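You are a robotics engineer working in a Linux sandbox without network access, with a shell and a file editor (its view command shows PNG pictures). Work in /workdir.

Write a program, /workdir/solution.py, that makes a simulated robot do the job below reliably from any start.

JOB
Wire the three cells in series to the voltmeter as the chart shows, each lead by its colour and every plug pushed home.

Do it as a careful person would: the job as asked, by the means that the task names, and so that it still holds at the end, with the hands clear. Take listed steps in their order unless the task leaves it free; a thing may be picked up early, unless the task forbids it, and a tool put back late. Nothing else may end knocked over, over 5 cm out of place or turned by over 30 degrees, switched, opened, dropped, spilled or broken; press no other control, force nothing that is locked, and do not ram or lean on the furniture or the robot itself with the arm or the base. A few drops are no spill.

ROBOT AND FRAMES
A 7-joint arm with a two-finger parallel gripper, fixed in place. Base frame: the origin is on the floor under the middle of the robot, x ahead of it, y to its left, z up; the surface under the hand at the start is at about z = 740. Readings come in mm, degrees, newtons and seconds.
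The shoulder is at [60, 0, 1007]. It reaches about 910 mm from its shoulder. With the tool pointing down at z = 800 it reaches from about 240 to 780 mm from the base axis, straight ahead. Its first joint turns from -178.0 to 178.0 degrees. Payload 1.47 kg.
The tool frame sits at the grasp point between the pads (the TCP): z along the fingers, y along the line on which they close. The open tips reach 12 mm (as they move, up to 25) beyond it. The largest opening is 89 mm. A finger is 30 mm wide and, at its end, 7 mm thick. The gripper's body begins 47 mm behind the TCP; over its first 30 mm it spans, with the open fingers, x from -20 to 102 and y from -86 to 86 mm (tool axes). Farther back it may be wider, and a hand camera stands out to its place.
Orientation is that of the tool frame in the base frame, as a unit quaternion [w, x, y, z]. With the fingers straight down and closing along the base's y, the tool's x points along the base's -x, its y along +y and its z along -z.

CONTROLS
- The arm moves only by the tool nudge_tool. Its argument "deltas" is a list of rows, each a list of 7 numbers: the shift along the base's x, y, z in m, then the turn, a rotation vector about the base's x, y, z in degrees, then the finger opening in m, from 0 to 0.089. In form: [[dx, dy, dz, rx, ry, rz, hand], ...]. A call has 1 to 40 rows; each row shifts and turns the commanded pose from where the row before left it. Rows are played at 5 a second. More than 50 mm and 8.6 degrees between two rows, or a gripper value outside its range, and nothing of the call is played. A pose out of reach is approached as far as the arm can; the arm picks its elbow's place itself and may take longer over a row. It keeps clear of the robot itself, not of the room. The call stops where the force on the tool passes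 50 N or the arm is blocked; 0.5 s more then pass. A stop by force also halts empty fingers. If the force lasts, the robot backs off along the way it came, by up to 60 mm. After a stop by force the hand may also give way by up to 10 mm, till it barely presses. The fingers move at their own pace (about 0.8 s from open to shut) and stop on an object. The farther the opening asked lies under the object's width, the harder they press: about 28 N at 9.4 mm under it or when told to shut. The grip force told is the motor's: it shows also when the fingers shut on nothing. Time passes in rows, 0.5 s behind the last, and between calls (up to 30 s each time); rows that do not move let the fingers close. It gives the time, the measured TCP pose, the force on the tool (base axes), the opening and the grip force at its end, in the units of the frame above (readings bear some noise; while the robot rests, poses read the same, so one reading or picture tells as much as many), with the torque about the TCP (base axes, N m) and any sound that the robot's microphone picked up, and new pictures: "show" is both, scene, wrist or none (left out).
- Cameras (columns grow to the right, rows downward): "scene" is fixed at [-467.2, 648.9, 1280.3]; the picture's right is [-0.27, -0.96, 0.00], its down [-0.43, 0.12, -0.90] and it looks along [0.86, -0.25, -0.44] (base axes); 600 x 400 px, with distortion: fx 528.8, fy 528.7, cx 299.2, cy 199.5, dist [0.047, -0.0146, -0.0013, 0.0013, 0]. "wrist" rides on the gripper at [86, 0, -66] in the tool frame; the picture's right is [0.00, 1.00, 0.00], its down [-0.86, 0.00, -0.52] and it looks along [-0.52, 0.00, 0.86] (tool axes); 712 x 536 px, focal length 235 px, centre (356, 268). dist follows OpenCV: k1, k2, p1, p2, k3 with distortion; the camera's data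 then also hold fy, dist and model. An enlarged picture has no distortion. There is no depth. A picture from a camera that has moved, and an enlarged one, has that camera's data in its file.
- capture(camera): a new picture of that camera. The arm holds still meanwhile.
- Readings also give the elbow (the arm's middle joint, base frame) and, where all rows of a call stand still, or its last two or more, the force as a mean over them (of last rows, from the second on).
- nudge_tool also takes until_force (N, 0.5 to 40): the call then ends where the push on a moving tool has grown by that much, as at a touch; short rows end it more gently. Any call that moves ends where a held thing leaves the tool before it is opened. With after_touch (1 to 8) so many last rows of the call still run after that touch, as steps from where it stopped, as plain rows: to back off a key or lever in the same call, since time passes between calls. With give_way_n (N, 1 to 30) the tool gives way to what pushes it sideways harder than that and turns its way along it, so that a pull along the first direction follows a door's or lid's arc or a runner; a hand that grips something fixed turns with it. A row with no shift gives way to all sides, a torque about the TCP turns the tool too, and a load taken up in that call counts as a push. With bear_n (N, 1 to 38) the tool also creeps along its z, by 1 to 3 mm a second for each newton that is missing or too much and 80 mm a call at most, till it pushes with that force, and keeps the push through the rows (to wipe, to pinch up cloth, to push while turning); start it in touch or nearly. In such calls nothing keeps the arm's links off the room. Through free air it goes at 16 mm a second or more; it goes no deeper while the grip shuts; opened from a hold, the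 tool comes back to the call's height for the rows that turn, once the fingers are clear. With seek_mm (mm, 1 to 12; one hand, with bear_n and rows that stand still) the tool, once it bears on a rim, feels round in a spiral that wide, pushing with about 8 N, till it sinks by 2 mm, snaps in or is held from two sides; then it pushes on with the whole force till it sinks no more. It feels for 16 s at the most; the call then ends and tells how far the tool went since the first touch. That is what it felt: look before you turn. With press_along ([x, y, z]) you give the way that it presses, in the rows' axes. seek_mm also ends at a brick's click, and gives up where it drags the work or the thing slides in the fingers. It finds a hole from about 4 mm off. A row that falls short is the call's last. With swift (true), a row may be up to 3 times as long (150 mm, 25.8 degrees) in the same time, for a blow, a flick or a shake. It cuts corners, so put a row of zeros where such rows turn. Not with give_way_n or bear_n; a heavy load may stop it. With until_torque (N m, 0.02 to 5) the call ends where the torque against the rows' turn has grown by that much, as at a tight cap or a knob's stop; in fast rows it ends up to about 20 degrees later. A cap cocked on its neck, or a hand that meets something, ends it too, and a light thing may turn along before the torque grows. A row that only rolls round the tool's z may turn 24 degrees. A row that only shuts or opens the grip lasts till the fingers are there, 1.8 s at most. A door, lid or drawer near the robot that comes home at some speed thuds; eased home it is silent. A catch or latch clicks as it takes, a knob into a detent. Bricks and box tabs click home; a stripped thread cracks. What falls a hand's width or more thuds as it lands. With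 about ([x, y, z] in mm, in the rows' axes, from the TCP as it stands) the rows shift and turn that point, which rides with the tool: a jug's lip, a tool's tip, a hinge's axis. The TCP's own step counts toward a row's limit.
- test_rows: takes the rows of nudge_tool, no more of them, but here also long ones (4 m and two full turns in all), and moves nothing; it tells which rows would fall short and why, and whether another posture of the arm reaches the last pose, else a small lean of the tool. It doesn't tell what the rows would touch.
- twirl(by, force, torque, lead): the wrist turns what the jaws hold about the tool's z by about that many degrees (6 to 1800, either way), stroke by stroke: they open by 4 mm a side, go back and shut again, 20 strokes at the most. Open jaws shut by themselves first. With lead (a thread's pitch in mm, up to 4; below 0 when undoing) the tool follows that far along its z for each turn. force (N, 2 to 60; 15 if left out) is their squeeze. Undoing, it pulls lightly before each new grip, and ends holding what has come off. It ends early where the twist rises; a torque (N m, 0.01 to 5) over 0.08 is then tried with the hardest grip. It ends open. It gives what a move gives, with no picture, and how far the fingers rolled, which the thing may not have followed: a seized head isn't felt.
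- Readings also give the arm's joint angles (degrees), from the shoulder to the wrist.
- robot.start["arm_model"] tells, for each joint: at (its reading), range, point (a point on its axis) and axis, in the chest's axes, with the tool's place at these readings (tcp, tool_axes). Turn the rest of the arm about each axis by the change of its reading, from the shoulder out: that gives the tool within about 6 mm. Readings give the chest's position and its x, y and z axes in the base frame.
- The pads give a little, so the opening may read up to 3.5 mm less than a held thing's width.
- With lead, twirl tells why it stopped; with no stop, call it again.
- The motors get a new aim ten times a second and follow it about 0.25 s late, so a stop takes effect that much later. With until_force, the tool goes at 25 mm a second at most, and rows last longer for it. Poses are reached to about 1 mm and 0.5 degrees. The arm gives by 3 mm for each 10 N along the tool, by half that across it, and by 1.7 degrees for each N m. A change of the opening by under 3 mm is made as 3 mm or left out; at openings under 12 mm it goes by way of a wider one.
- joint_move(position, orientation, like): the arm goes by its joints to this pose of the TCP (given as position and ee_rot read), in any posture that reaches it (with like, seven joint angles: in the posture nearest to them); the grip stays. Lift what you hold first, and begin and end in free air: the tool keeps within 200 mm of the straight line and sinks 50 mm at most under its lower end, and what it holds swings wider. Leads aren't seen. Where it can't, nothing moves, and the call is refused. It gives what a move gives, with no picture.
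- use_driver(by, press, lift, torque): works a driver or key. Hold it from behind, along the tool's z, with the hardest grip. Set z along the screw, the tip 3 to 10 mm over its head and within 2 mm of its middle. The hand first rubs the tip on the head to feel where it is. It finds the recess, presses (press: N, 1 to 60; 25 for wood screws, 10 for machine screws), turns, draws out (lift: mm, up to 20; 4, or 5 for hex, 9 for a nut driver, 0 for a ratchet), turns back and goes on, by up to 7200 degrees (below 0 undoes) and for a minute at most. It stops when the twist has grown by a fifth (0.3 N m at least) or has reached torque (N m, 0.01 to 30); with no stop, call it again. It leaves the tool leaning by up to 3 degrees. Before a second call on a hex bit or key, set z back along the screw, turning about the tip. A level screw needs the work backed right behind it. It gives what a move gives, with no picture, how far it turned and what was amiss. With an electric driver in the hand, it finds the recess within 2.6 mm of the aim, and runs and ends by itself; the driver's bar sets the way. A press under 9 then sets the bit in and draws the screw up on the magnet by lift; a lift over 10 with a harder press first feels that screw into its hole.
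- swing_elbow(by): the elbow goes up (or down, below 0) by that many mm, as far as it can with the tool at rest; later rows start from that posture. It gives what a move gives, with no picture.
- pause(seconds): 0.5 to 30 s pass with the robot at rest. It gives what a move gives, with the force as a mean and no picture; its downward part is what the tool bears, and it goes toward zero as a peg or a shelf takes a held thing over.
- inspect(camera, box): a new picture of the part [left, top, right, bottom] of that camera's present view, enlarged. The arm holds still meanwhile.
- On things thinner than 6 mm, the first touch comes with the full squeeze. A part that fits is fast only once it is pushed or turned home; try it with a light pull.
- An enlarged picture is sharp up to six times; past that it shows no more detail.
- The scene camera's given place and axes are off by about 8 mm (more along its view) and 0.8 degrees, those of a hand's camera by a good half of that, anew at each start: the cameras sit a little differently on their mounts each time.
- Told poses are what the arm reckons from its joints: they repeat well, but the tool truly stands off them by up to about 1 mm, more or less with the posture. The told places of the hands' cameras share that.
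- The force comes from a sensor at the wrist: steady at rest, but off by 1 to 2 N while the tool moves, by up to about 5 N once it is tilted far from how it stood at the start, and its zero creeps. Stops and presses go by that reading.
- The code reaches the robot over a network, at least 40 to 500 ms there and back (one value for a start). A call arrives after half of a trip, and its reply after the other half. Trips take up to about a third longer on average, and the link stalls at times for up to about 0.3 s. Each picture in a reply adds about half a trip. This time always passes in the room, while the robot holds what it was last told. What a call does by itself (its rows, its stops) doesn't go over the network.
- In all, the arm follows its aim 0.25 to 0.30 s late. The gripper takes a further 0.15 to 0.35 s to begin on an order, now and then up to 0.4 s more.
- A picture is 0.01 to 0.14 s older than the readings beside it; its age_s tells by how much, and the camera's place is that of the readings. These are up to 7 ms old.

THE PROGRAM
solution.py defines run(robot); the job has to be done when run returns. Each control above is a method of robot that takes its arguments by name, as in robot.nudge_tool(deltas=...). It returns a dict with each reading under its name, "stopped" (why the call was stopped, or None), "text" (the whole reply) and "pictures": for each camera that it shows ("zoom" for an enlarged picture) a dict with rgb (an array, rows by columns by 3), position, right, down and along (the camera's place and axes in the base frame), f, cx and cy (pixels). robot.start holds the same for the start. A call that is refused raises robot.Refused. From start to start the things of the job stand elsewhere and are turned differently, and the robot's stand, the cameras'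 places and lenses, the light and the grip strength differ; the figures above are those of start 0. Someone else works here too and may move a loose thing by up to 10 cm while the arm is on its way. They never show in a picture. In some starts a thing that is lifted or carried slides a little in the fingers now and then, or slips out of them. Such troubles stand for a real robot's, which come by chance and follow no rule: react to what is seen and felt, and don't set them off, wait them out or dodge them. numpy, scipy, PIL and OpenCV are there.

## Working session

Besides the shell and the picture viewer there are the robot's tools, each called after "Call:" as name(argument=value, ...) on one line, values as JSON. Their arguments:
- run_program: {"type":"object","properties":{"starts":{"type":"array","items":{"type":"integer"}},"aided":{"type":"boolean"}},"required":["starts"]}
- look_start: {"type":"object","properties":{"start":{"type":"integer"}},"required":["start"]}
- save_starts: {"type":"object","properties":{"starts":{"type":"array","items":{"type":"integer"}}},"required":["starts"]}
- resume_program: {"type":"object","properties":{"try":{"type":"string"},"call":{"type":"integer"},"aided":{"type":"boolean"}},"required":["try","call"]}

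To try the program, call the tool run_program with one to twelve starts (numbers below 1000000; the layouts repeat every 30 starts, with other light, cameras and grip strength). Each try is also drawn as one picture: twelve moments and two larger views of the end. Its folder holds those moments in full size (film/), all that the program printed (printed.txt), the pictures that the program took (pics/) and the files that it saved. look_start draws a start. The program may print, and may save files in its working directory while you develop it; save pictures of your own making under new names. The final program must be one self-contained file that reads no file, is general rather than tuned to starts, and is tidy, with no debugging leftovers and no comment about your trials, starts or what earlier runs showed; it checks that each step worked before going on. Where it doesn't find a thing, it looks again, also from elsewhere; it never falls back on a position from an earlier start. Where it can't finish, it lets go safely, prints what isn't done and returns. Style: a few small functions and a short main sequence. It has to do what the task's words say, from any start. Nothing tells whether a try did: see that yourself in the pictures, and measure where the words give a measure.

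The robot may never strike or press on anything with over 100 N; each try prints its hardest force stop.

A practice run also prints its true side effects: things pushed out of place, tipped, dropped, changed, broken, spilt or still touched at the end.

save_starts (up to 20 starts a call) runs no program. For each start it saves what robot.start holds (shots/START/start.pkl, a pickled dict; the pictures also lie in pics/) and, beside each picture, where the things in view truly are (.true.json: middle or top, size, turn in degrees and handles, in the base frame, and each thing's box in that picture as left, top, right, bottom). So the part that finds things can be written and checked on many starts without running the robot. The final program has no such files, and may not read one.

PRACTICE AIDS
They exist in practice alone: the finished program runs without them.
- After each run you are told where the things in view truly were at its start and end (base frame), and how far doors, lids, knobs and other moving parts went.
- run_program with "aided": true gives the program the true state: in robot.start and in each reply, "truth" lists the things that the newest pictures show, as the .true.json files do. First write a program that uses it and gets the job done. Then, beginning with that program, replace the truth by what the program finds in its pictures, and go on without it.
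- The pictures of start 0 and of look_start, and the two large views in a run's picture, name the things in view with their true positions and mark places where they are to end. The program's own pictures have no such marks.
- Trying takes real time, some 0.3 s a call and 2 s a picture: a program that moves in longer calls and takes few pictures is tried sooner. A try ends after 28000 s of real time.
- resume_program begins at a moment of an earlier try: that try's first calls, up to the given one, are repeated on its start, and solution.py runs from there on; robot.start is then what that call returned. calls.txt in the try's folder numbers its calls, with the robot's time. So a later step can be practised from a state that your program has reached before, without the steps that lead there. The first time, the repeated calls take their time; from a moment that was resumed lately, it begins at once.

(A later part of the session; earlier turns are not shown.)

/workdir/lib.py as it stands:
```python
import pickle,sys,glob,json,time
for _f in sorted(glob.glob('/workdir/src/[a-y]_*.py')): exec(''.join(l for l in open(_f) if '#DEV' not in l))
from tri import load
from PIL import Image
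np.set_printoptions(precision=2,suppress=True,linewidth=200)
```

```bash
cd /workdir && cat src/g_plan.py src/h_work.py src/z_dev.py t_held.py
```

```text
# Points on the outside of the hand in the tool frame, from slices given as (least x, most x, half width, z).
HAND = np.array([(x, y, z) for low, high, half, z in [
    (-15, 15, 20, 26), (-15, 15, 24, 8), (-15, 15, 30, -8), (-15, 15, 37, -22), (-18, 18, 54, -40),
    (-20, 110, 54, -64), (-38, 110, 54, -80), (-60, 110, 54, -92), (-60, 110, 54, -135)]
    for x in np.linspace(low, high, 7) for y in np.linspace(-half, half, 9)])
HELD = np.array([17.0, 0, -23.5])  # a held plug's middle from the tool: ahead, left, up

Grip = namedtuple("Grip", "plug pose cord cost")
Task = namedtuple("Task", "cost grip side socket")


def clearance(board, seated, pose):
    """Least distance between the hand and the apparatus on the way down to a pose."""
    points = board.local(pose.place + HAND @ tool_axes(pose.yaw, pose.tilt).T)
    points = (points + np.arange(0, 70, 12)[:, None, None] * UP).reshape(-1, 1, 3)
    boxes = solids(seated)
    return np.maximum(boxes[..., 0] - points, points - boxes[..., 1]).max(2).min()


def clutter(sight, colour, pose):
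    """How much of other leads lies where the fingertips come down; a cord right across counts about 1."""
    ahead, left = np.meshgrid(np.arange(-14, 28, 2), np.arange(-24, 25, 2))
    points = pose.place + ahead[..., None] * heading(pose.yaw) + left[..., None] * heading(pose.yaw + 90)
    points[..., 2] = BENCH + 3
    return sight.others(colour, points).sum() / 40


def holding(board, middle, yaw):
    """The tool's pose that holds a plug with this middle and yaw."""
    return Pose(middle - HELD[0] * heading(yaw) - HELD[2] * UP, board.yaw + wrap(yaw - board.yaw), TILT)


def body_grip(board, seated, plug):
    pose = holding(board, plug.middle, plug.yaw)
    if clearance(board, seated, pose) < 3:
        return Grip(plug, pose, 0, np.inf)
    covered = plug.sight.others(plug.colour, plug.world(list(product(range(-20, 9, 2), (-3, 0, 3), [8])))).mean()
    return Grip(plug, pose, 0, clutter(plug.sight, plug.colour, pose) + 25 * covered + 4 * max(0.7 - plug.fit, 0))


def cord_grips(board, seated, plug):
    """Grips along the cord behind a plug, by which the plug can be drawn out."""
    point, yaw, grips = plug.world([TAIL, 0, -5]), plug.yaw, []
    turns = np.arange(-36, 37, 3)
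    for length in range(8, 170, 8):
        rays = np.array([point - np.arange(4, 22, 2)[:, None] * heading(yaw + turn) for turn in turns])
        seen = plug.sight.shade(plug.colour, rays).mean(1) - abs(turns) / 250
        if seen.max() < 0.1 and length > 60:
            break
        yaw += turns[np.argmax(seen)]
        point = point - 8 * heading(yaw)
        turn = (yaw - board.yaw + 90) % 180 - 90
        pose = Pose(point - 2 * heading(board.yaw + turn) + 25.5 * UP, board.yaw + turn, 4.0)
        if length >= 24 and clearance(board, seated, pose) > 5 and board.local(point)[1] > BENCH_EDGE + 25:
            grips.append(Grip(plug, pose, length - TAIL, 2 * clutter(plug.sight, plug.colour, pose) + length / 150))
    return sorted(grips, key=lambda grip: grip.cost)[:4]


def in_the_way(board, middle, socket):
    """How much a plug in the socket would keep the hand from one that lies at this place, from 0 to 1."""
    u, v, _ = board.local(middle)
    return np.clip((45 - abs(u - SOCKETS[socket])) / 15, 0, 1) * np.clip((v + 190) / 70, 0, 1)


def strain_cost(arm, pose, side):
    strain = arm.posture(pose, side)[1]
    return strain ** 2 if strain < 1.5 else np.inf


def seating_cost(board, plug, socket, loose):
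    """The trouble that seating a plug there makes for the plugs that are still loose."""
    cost, (mate,) = 0.0, set(CHART[plug.colour]) - {socket}
    for other in loose:
        if other.colour != plug.colour:
            cost += 4 * in_the_way(board, other.middle, socket)
        elif other is not plug:
            way = np.sign(SOCKETS[mate] - SOCKETS[socket])
            beyond = way * (board.local(other.middle)[0] - SOCKETS[socket])
            crossed = way * (other.middle - plug.middle) @ board.axes[0] < 0
            cost += 1.5 + 4 * in_the_way(board, other.middle, socket) + 0.7 * (beyond < 0) + 0.7 * crossed
    return cost


def choose(arm, board, loose, seated, setbacks):
    """The easiest next task: a plug to seat, or else one to lay elsewhere first."""
    tasks = []
    for plug in loose:
        grip = body_grip(board, seated, plug)
        blocking = any(in_the_way(board, plug.middle, s) > 0.3 for s in set(SOCKETS) - seated)
        for side in (-1, 1):
            cost = grip.cost + strain_cost(arm, grip.pose, side)
            tasks.append(Task(cost + (4.5 if blocking else 5.5), grip, side, None))
            for socket in set(CHART[plug.colour]) - seated:
                home = holding(board, board.socket(socket) - SHOULDER_AT * board.axes[1], board.yaw)
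                tasks.append(Task(cost + strain_cost(arm, home, side) + seating_cost(board, plug, socket, loose),
                                  grip, side, socket))
            for by_cord in cord_grips(board, seated, plug) if grip.cost > 1.5 or cost > 2 else []:
                tasks.append(Task(6.5 + by_cord.cost + strain_cost(arm, by_cord.pose, side), by_cord, side, None))

    def cost(task):
        return task.cost + 1.5 * sum(np.linalg.norm(place - task.grip.pose.place) < 20 for place in setbacks)

    return min((task for task in tasks if np.isfinite(task.cost)), key=cost, default=None)


def free_spot(arm, board, task, loose, seated, sights):
    """The tool's pose that lays the held plug where it is easy to take again and in no socket's way."""
    plug = task.grip.plug
    own = [SOCKETS[s] for s in CHART[plug.colour] if s not in seated]

    def lay(u, v):
        middle = board.world([u, v, 7])
        pose = holding(board, middle, arm.bearing(middle) + 8 * task.side)
        cost = clutter(sights[min(sights, key=lambda at: abs(at - u))], plug.colour, pose)
        cost += sum(2 * in_the_way(board, middle, s) for s in SOCKETS if s in seated or SOCKETS[s] not in own)
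        cost += sum(3 * (np.linalg.norm(other.middle - middle) < 50) for other in loose if other is not plug)
        cost += np.linalg.norm(middle - plug.middle) / 500 + min(abs(u - at) for at in own) / 250
        for socket in seated & set(CHART[plug.colour]) if plug.colour != "black" else []:
            cost += max(np.linalg.norm(middle - board.socket(socket)) - 200, 0)
        if task.grip.cord:
            pose = Pose(middle - task.grip.cord * board.axes[1] + 22 * UP, board.yaw, task.grip.pose.tilt)
            cost += max(BENCH_EDGE + 30 - (v - task.grip.cord), 0) / 20
        return cost + min(strain_cost(arm, pose, task.side), 9), pose

    return min((lay(u, v) for u in range(-80, 590, 20) for v in (-85, -125, -165)), key=lambda spot: spot[0])[1]


HOVER = 60.0
SNAG = 10.0  # pull in N at which a carried lead counts as caught


def set_back(board, pose, v):
    """The pose moved away from the board as far as v, if it is nearer."""
    return shifted(pose, min(v - board.local(pose.place)[1], 0) * board.axes[1])


def holds_plug(arm):
    return 11 < arm.reply["opening"] < 16


def pick(arm, board, task, seated):
    """Takes hold of the plug or its cord and lifts it."""
    grip = task.grip
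    hover = shifted(grip.pose, HOVER * UP)
    above = set_back(board, shifted(grip.pose, (BENCH + HIGH - 20 - grip.pose.place[2]) * UP), -140)
    if not (arm.swing(above, task.side) and arm.go(set_back(board, hover, -70), hover)):
        return False
    pose, plug = grip.pose, grip.plug
    for _ in range(0 if grip.cord else 3):
        seen = Sight(arm.zoom(plug.middle, 45), board, seated).fit(plug.colour, plug.world([-4, 0, 0]))
        dev_hover(plug, seen)  #DEV
        settled = np.linalg.norm(seen.middle - plug.middle) < 7 and abs(wrap(seen.yaw - plug.yaw)) < 12
        pose, plug = holding(board, seen.middle, seen.yaw), seen
        if plug.fit < 0.55 or abs(pose.yaw - arm.pose.yaw) > 40 or clearance(board, seated, pose) < 1:
            return False
        if settled:
            break
        arm.go(shifted(pose, HOVER * UP))
    if not grip.cord and clutter(plug.sight, plug.colour, pose) > 0.3:
        pose = shifted(pose, 2.5 * UP)
    arm.go(shifted(pose, 30 * UP), step=15)
    arm.go(pose, step=4, until_force=3)
    if np.linalg.norm(arm.pose.place - pose.place) > 6:
        return False
    arm.grip(0)
    dev("grip", arm.reply["opening"], arm.reply["wrist_force"], arm.measured()[0] - pose.place)  #DEV
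    if not (arm.reply["opening"] < 6 if grip.cord else holds_plug(arm)):
        return False
    lifted = shifted(arm.pose, (15 if grip.cord else HOVER) * UP)
    return arm.go(lifted, set_back(board, lifted, -75), step=12, until_force=SNAG)


def lay_down(arm, board, pose):
    """Brings what is held to the pose, coming from the board's side so that a trailing plug points there."""
    height = max(arm.pose.place[2] - pose.place[2], 15)
    if arm.go(shifted(pose, height * UP + 25 * board.axes[1]), step=12, until_force=SNAG):
        arm.go(shifted(pose, 10 * UP), pose, step=8, until_force=4)


def let_go(arm):
    """Opens the fingers, near the bench if they hold something, and lifts them clear."""
    if arm.hand < OPEN and holds_plug(arm):
        arm.shift(min(BENCH + 31 - arm.pose.place[2], 0) * UP, step=8, until_force=3)
    arm.grip(OPEN)
    arm.shift(45 * UP, step=15)


def see_held(arm, colour):
    """The pin's tip in the tool frame."""
    tcp, axes = arm.measured()
    tip = (HELD + [TIP, 0, 0]) @ tool_axes(0, TILT)
    view = arm.zoom(tcp + axes @ (HELD @ tool_axes(0, TILT)), 32)
    dev_held(arm, view, colour)  #DEV
    return tip


def see_hole(arm, board, name):
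    """The socket's hole as the camera sees it from just before it, or None."""
    view = arm.zoom(board.socket(name), 25)
    pale = view.picture["rgb"].min(2).astype(np.float32)
    template = rings([2.2, 2.6, 3.1, 3.5], [0, 1, 1, 0.45], 4, 8)
    (du, dh), fit = best_match(face_patch(view, pale, board, name, 10, 8), template, 8)
    dev("hole", name, du, dh, fit)  #DEV
    return board.socket(name) + du * board.axes[0] + dh * UP if fit > 0.45 else None


def seat(arm, board, name, colour):
    """Pushes the held plug home in the socket and lets go of it; else keeps it in front of the socket."""
    inward = board.axes[1]

    def to_go(hole):
        tcp, axes = arm.measured()
        return hole - tcp - axes @ tip

    for attempt in range(3):
        if not (arm.go(board.pose(SOCKETS[name], -135, 92, 0, -5), step=12, until_force=SNAG) and holds_plug(arm)):
            return False
        tip = see_held(arm, colour)
        ready = Pose(board.socket(name) - 18 * inward - tool_axes(board.yaw, TILT) @ tip, board.yaw, TILT)
        if not arm.go(ready, step=12, until_force=SNAG):
            return False
        hole = see_hole(arm, board, name)
        if hole is None:
            continue
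        arm.shift(to_go(hole) - 6 * inward, step=5)
        dev("aim", to_go(hole) @ board.axes.T)  #DEV
        dev_true_aim(arm, board, name, colour, hole, tip)  #DEV
        arm.go(shifted(arm.pose, to_go(hole) + 12 * inward), step=2, until_force=7)
        dev("poke", to_go(hole) @ board.axes.T, arm.reply["wrist_force"] @ board.axes.T)  #DEV
        if to_go(hole) @ inward > -4.5:
            arm.reply = arm.robot.nudge_tool(deltas=[[0] * 7] * 5, bear_n=20, seek_mm=5, press_along=inward.tolist())
            dev("seek", to_go(hole) @ board.axes.T, arm.reply["wrist_force"] @ board.axes.T, arm.reply["stopped"], extra(arm.reply))  #DEV
            arm.take_measured(board.yaw)
        else:
            arm.shift((to_go(hole) @ inward + 18 + 12) * inward, step=2, until_force=22)
            dev("push", to_go(hole) @ board.axes.T, arm.reply["wrist_force"] @ board.axes.T, extra(arm.reply))  #DEV
        if to_go(hole) @ inward < -14:
            arm.grip(OPEN)
            return True
        arm.shift(-25 * inward, step=5)
    return False


def run(robot):
    robot = dev_robot(robot)  #DEV
    arm = Arm(robot)
    board = find_board(arm)
    seated, setbacks = set(), []
    for _ in range(14):
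        loose, sights = survey(arm, board, seated)
        task = choose(arm, board, loose, seated, setbacks)
        dev_task(board, task)  #DEV
        if task is None:
            break
        setbacks.append(task.grip.pose.place)
        if pick(arm, board, task, seated):
            if task.socket and seat(arm, board, task.socket, task.grip.plug.colour):
                seated.add(task.socket)
            elif task.grip.cord or holds_plug(arm):
                lay_down(arm, board, free_spot(arm, board, task, loose, seated, sights))
        let_go(arm)
        if len(seated) == len(SOCKETS):
            break
    rise(arm)
    print("seated", sorted(seated))


import pickle as _pickle
np.set_printoptions(precision=1, suppress=True, linewidth=200)
_D = {"truth": [], "n": 0, "t": 0, "held": [], "log": open("log.txt", "w")}


def _f(x):
    if isinstance(x, (float, np.floating)):
        return f"{x:.2f}"
    return str(x)


def dev(*words):
    print(f"{_D['n']:3d} {_D['t']:5.0f}s", *map(_f, words), file=_D["log"], flush=True)


def extra(reply):
    skip = ("time", "position", "ee_rot", "wrist_force", "torque", "opening", "grasp_force", "joint angles", "elbow",
            "chest position", "chest axes", "joints allow a turn about the tool's z of", "truth")
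    return [l[:200] for l in reply["text"].split("\n") if l.split(":")[0] not in skip]


class dev_robot:
    def __init__(self, robot):
        self._r, self.start, self.Refused = robot, robot.start, robot.Refused

    def __getattr__(self, name):
        def call(**k):
            try:
                r = getattr(self._r, name)(**k)
            except self._r.Refused as e:
                dev("REFUSED", name, str(e)[:300])
                raise
            _D["n"] += 1
            _D["t"] = r.get("time", _D["t"])
            if r.get("pictures") and "truth" in r:
                _D["truth"] = r["truth"]
            if name == "joint_move":
                dev("  swing like", np.round(k["like"]).astype(int), "got", np.round(r["joint angles"]).astype(int), r["stopped"] or "")
            if "heard" in r["text"]:
                dev("  HEARD", [l for l in r["text"].split("\n") if "heard" in l])
            return r
        return call


def dev_move(arm, poses, short, options):
    r = arm.reply
    if r["stopped"] or short or "DEVALL" in globals():
        dev("  move", "SHORT" if short and not r["stopped"] else "", (r["stopped"] or "")[:90], "left", poses[-1].place - r["position"], "F", r["wrist_force"], "J", np.round(r["joint angles"]).astype(int), "o", r["opening"], extra(r) if short and not r["stopped"] else "")


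def true_plug(colour, place):
    T = [t for t in _D["truth"] if t["name"] == colour + " banana plug"]
    return min(T, key=lambda t: np.linalg.norm(t["centre"] - place), default=None)


def _err(p):
    t = true_plug(p.colour, p.middle)
    if t is None:
        return ""
    e = (p.middle - t["centre"]) @ p.axes.T
    return f"<{e[0]:.1f},{e[1]:.1f},{e[2]:.0f},{wrap(p.yaw - t['yaw'] - 90):.0f}>"


def dev_survey(board, loose, found):
    dev("SURVEY", *[f"{p.colour[:3]}({board.local(p.middle)[0]:.0f},{board.local(p.middle)[1]:.0f},{wrap(p.yaw - board.yaw):.0f}) {p.fit:.2f}" for p in sorted(loose, key=lambda p: p.colour)])


def dev_task(board, task):
    if task:
        dev("TASK", task.grip.plug.colour, board.local(task.grip.plug.middle)[:2].round(), "cord" if task.grip.cord else "", "side", task.side, "->", task.socket, "cost", task.cost, "grip", task.grip.cost)


def dev_hover(plug, seen):
    dev("hover", seen.fit, (seen.middle - plug.middle) @ plug.axes.T, wrap(seen.yaw - plug.yaw), _err(seen), "clutter", clutter(seen.sight, seen.colour, Pose(seen.world([-17, 0, 0]), seen.yaw, 0)))


def _in_hand(arm, colour):
    tcp, axes = arm.measured()
    t = true_plug(colour, tcp + 25 * axes[:, 2])
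    if t is None:
        return None, None
    return tool_axes(0, TILT) @ axes.T @ (t["centre"] - tcp) - HELD, t


def dev_held(arm, view, colour):
    off, t = _in_hand(arm, colour)
    dev("held", colour, off, t and (t["yaw"], t["tilt"]), "o", arm.reply["opening"], "J", np.round(arm.reply["joint angles"]).astype(int))
    _D["held"].append((_D["n"], colour, view.picture, arm.mount, arm.measured(), t))
    _pickle.dump(_D["held"], open("held.pkl", "wb"))


def dev_true_aim(arm, board, name, colour, hole, tip):
    pass
from lib import *
def measure(view,tcp,axes,colour):
    frame=tool_axes(0,TILT)@axes.T   # rows: ahead,left,up in world
    tip=tcp+(HELD+[TIP,0,0])@frame
    ray=(tip-view.eye)/np.linalg.norm(tip-view.eye); up=np.cross(ray,frame[1])
    y,s=np.meshgrid(np.arange(-5,5.01,0.2),np.arange(-12,12,0.1))
    pts=tip+y[...,None]*frame[1]+s[...,None]*up
    rgb=view.balanced(); patch=view.sample(rgb,pts); shade=view.sample(colour_map(rgb,colour),pts)
    side=abs(y[0])>3; s=s[:,0]
    prof=shade[:,side].mean(1)
    k=np.argmax(np.cumsum(prof-0.5))
    con=np.abs(patch[:,abs(y[0])<2.1]-patch[:,side].mean(1,keepdims=True)).max(2).mean(1)/patch[:,side].mean((1,2))
    j=k+3+np.argmax(np.cumsum(np.minimum(con[k+3:k+70],0.12)-0.06))
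    return s[k],s[j],con[k+10],con[j+8],np.degrees(np.arcsin(-ray@frame[2]))
for r in ('012_start0','012_start1'):
    for n,c,p,m,(tcp,ax),t in pickle.load(open(f'runs/{r}/held.pkl','rb')):
        v=View(p,m); e,tp,c0,c1,dep=measure(v,tcp,ax,c)
        off=tool_axes(0,TILT)@ax.T@(t['centre']-tcp)-HELD; pitch=t['tilt']-70
        ts=off[0]*np.sin(np.radians(dep))+(off[2]+TIP*np.radians(pitch))*np.cos(np.radians(dep))
        print(r[-1],n,c,f'edge {e:.1f} tip {tp:.1f} len {tp-e:.1f} pitch {pitch} true s {ts:.1f} d {tp-ts:.1f} con {c0:.2f} {c1:.2f} dep {dep:.0f}')
```

```bash
cd /workdir && ls runs runs/012_start0 | head -40 && cut -c1-220 runs/012_start0/log.txt | head -90
```

```text
runs:
002_start1
004_start0
005_start0
006_start0
007_start0
008_start0
009_start0
010_start0
010_start10
010_start15
010_start17
010_start2
010_start22
010_start25
010_start5
011_start0
011_start1
012_start0
012_start1

runs/012_start0:
calls.txt
film
film.png
held.pkl
log.txt
pics
printed.txt
solution.py
  1     2s   swing like [  57   -2    0  112    0   70 -148] got [  64   -2   -6  112    0   70 -148] 
  5     6s gap 12 27.20 2.20 0.05
 13    15s cal [241.9 648.9  45.1   0.8   0.6  -0.1  -0.9  -0.    5.4] [6, 4, 3, 4, 3] 0.16
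 13    15s cal [241.9 649.   45.1   0.8   0.6  -0.1  -0.9  -0.1   5.5] [6, 4, 3, 4, 3] 0.16
 15    24s   swing like [ 35   9  -8  99   1  72 161] got [ 31   9  -4  99   1  72 162] 
 17    32s   swing like [  78   23    0   79    0   78 -147] got [  74   23    5   79   -2   78 -146] 
 18    32s SURVEY bla(615,-85,-7) 0.77 bla(-44,-33,-4) 0.70 blu(116,-112,24) 0.75 blu(225,-62,26) 0.75 red(388,-49,-11) 0.75 red(271,-27,-10) 0.75 yel(436,-192,-10) 0.77 yel(318,-170,-10) 0.76
 18    32s TASK black [615. -85.]  side 1 -> COM cost 1.55 grip 0.00
 19    40s   swing like [ 10   1   0 116   9  50 147] got [ 24   1 -14 116  10  50 146] 
 21    42s hover 0.74 [-1.1  0.4  0. ] 0.95 <-0.1,0.2,0,-1> clutter 0.00
 24    48s grip 14.00 [-0.1, -0.5, 2.0] [-0.6  0.2 -0.3]
 27    57s held black [0.3 0.1 0.2] (-45.0, 70) o 14.00 J [ 39  16 -13 120   2  49 159]
 29    61s hole COM 1.04 0.19 0.77
 30    62s aim [-0.7  6.4 -0.2]
 31    65s poke [-0.  -9.9  0.5] [ 0.1 -4.2  0. ]
 32    68s   HEARD ['heard: snap']
 32    68s   move  stopped in row 10: the force on the tool changed by as much as was asked; the commanded po left [11.  10.8  1.9] F [-0.8, -0.9, -1.2] J [ 35  26  -7 115  16  27 151] o 14.00 
 32    68s push [ -0.1 -16.8   1.1] [ 0.1 -1.2 -1.2] ['heard: snap', "stopped in row 10: the force on the tool changed by as much as was asked; the commanded pose now lies on the row's line, as far along as the tool got"
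 37    76s   swing like [ 35   9  -8  99   1  72 161] got [ 38   9 -11  99   2  72 160] 
 39    83s   swing like [  78   23    0   79    0   78 -147] got [  74   23    5   79   -2   77 -146] 
 40    83s SURVEY bla(-44,-32,-3) 0.70 blu(116,-112,25) 0.76 blu(225,-62,25) 0.75 red(388,-49,-10) 0.75 red(270,-27,-9) 0.73 yel(436,-192,-10) 0.77 yel(318,-170,-10) 0.75
 40    83s TASK black [-44. -32.]  side -1 -> Zn1 cost 0.12 grip 0.05
 41    86s   swing like [  92   14   -3  100  -12   57 -128] got [  88   14    0   99  -13   58 -127] 
 43    88s hover 0.78 [-0.1 -0.2  0. ] -0.79 <-0.2,0.3,0,1> clutter 0.00
 46    94s grip 14.00 [0.3, -0.4, -0.3] [ 0.1  0.2 -0.8]
 49   101s held black [ 0.4 -0.4  0.8] (-45.0, 70) o 14.00 J [  74   29    8  100   -1   55 -144]
 51   105s hole Zn1 0.13 0.33 0.74
 52   107s aim [0.1 6.1 1. ]
 53   110s   move  stopped in row 10: the force on the tool changed by as much as was asked; the commanded po left [3.2 2.8 2.4] F [1.7, 1.2, -1.3] J [  78   36   -1   98  -13   34 -137] o 14.00 
 53   110s poke [-0.1 -7.7  1. ] [ 0.4  2.1 -1.3]
 54   113s   HEARD ['heard: snap']
 54   113s   move  stopped in row 12: the force on the tool changed by as much as was asked; the commanded po left [ 8.2  8.3 -0.2] F [-0.1, -1.7, -0.4] J [  77   38    0   95  -14   36 -138] o 14.00 
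 54   113s push [ -0.4 -18.2   1.1] [ 1.1 -1.3 -0.4] ['heard: snap', "stopped in row 12: the force on the tool changed by as much as was asked; the commanded pose now lies on the row's line, as far along as the tool got"
 59   121s   swing like [  78   23    0   79    0   78 -147] got [  74   23    5   80   -2   77 -146] 
 61   128s   swing like [ 35   9  -8  99   1  72 161] got [ 38   9 -12  99   2  72 161] 
 62   128s SURVEY blu(116,-112,24) 0.75 blu(225,-62,27) 0.75 red(389,-49,-10) 0.75 red(271,-27,-10) 0.74 yel(436,-192,-11) 0.77 yel(318,-171,-10) 0.76
 62   128s TASK red [389. -49.]  side 1 -> V+ cost 2.34 grip 0.34
 63   132s   swing like [-21 -26  54 132  28  52 162] got [-21 -26  54 132  28  52 162] 
 65   134s hover 0.91 [-1.1 -0.4  0. ] -0.52 <-0.7,-0.0,0,1> clutter 0.62
 68   139s grip 14.00 [0.4, -0.5, -0.3] [ 0.5 -0.2 -1. ]
 71   146s held red [-0.1 -0.4 -1.4] (-45.0, 70) o 14.00 J [-90 -26 119 122  27  53 148]
 73   150s hole V+ 1.00 -0.52 0.79
 74   152s aim [-0.2  6.7 -0.2]
 75   154s   move  stopped in row 7: the force on the tool changed by as much as was asked; the commanded pos left [ 8.3  8.8 -0.4] F [0.3, -0.6, -0.3] J [-100  -31  133  120   49   32  133] o 14.00 
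 75   154s poke [ 0.2 -0.4 -0.5] [ 0.6 -0.2 -0.3]
 76   158s   HEARD ['heard: snap']
 76   158s seek [ -0.  -17.1  -1.4] [ 0.8 -0.7 -1.4] stopped in row 5: it sank and bears again, or is held from two sides; the commanded pose is now the measured one ['mean force: [-6.48, -6.64, 2.13]', 'the tool went si
 81   167s   swing like [ 35   9  -8  99   1  72 161] got [ 33   9  -6  99   1  72 161] 
 83   175s   swing like [  78   23    0   79    0   78 -147] got [  73   23    6   79   -2   77 -146] 
 84   175s SURVEY blu(224,-62,26) 0.75 blu(116,-112,25) 0.75 red(295,-61,19) 0.77 yel(436,-192,-10) 0.77 yel(318,-170,-10) 0.75
 84   175s TASK red [295. -61.]  side 1 -> Cu3 cost 1.94 grip 0.38
 85   183s   swing like [ 49 -15  -2 133   5  48 160] got [ 46 -15   1 133   6  48 159] 
 87   184s hover 0.92 [ 0.7 -0.5  0. ] -0.87 <0.7,-0.4,0,0> clutter 0.56
 90   190s grip 14.00 [0.1, -0.9, 0.2] [ 0.6  0.2 -0.5]
 93   197s held red [-0.6 -0.4 -1.2] (-44.0, 70) o 14.00 J [ 64  12 -20 126   6  48 175]
 95   201s hole Cu3 0.64 0.65 0.86
 96   202s aim [0.5 6.5 1.2]
 97   205s   move  stopped in row 8: the force on the tool changed by as much as was asked; the commanded pos left [7.1 7.4 1.1] F [-0.3, -1.0, 0.2] J [ 61  20 -16 125  14  21 169] o 14.00 
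 97   205s poke [ 0.1 -1.6 -0.1] [ 0.5 -0.9  0.2]
 98   208s seek [ -0.6 -14.9  -0.9] [ 0.6 -0.8 -2. ] stopped in row 5: it sank and bears again, or is held from two sides; the commanded pose is now the measured one ['mean force: [-5.6, -6.39, 2.4]', 'the tool went sinc
103   216s   swing like [ 35   9  -8  99   1  72 161] got [ 34   9  -8  99   1  72 161] 
105   224s   swing like [  78   23    0   79    0   78 -147] got [  74   24    5   79   -2   78 -146] 
106   224s SURVEY blu(224,-62,26) 0.76 blu(116,-112,25) 0.75 yel(435,-192,-10) 0.77 yel(317,-170,-11) 0.76
106   224s TASK yellow [ 317. -170.]  side -1 -> Cu1 cost 2.44 grip 0.12
107   227s   swing like [  54  -25   -5  142   -8   49 -160] got [  56  -25   -6  141   -8   49 -160] 
109   229s hover 0.90 [-0.2  0.5  0. ] 0.32 <0.1,0.4,0,-0> clutter 0.49
112   235s grip 14.00 [0.1, -0.6, -0.1] [-0.1  0.4 -0.9]
115   249s held yellow [-0.2 -0.4 -2.4] (-45.0, 70) o 14.00 J [  66   24   11  108   -2   52 -148]
117   253s hole Cu1 0.21 0.41 0.86
118   255s aim [-0.5  6.   0.5]
119   258s   move  stopped in row 10: the force on the tool changed by as much as was asked; the commanded po left [ 2.4  2.9 -0.5] F [1.9, 1.5, -0.6] J [  71   31    2  106  -17   31 -139] o 14.00 
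119   258s poke [-0.2 -7.8 -1.1] [ 0.3  2.4 -0.6]
120   261s   HEARD ['heard: snap']
120   261s   move  stopped in row 12: the force on the tool changed by as much as was asked; the commanded po left [ 8.5  8.1 -0.4] F [-0.3, -4.2, 1.5] J [  70   33    3  103  -16   32 -140] o 14.00 
120   261s push [ -0.2 -18.   -1.1] [ 2.8 -3.2  1.5] ['heard: snap', "stopped in row 12: the force on the tool changed by as much as was asked; the commanded pose now lies on the row's line, as far along as the tool got"
125   268s   swing like [  78   23    0   79    0   78 -147] got [  75   24    4   79   -2   78 -146] 
127   276s   swing like [ 35   9  -8  99   1  72 161] got [ 37   9 -10  99   2  72 161] 
128   276s SURVEY blu(116,-112,25) 0.75 blu(225,-62,26) 0.75 yel(237,-197,-98) 0.73
128   276s TASK blue [225. -62.]  side 1 -> Zn3 cost 2.91 grip 0.62
129   279s   swing like [ 51 -13   5 131   7  47 160] got [ 50 -13   6 131   7  48 160] 
131   282s hover 0.91 [ 0.8 -0.8  0. ] -0.92 <1.0,-0.6,0,0> clutter 0.60
134   288s grip 14.00 [0.3, -0.3, 0.6] [-0.5  0.2 -0.6]
137   295s held blue [-0.6  0.5 -2. ] (-45.0, 71) o 14.00 J [ 93  16 -43 125  15  49 176]
139   299s hole Zn3 0.46 0.31 0.73
140   300s aim [0.8 6.7 0.2]
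141   302s   move  stopped in row 8: the force on the tool changed by as much as was asked; the commanded pos left [ 8.6  6.4 -0.2] F [0.4, -0.6, -0.1] J [ 85  24 -34 124  28  23 166] o 14.00 
141   302s poke [-0.1 -2.1 -0.5] [ 0.7 -0.1 -0.1]
142   307s   HEARD ['heard: snap']
142   307s seek [ -0.2 -18.4  -0.9] [ 0.8 -1.6 -1. ] stopped in row 5: it sank and bears again, or is held from two sides; the commanded pose is now the measured one ['mean force: [-6.1, -7.31, 2.66]', 'the tool went sin
147   315s   swing like [ 35   9  -8  99   1  72 161] got [ 34   9  -8  99   2  72 161] 
```

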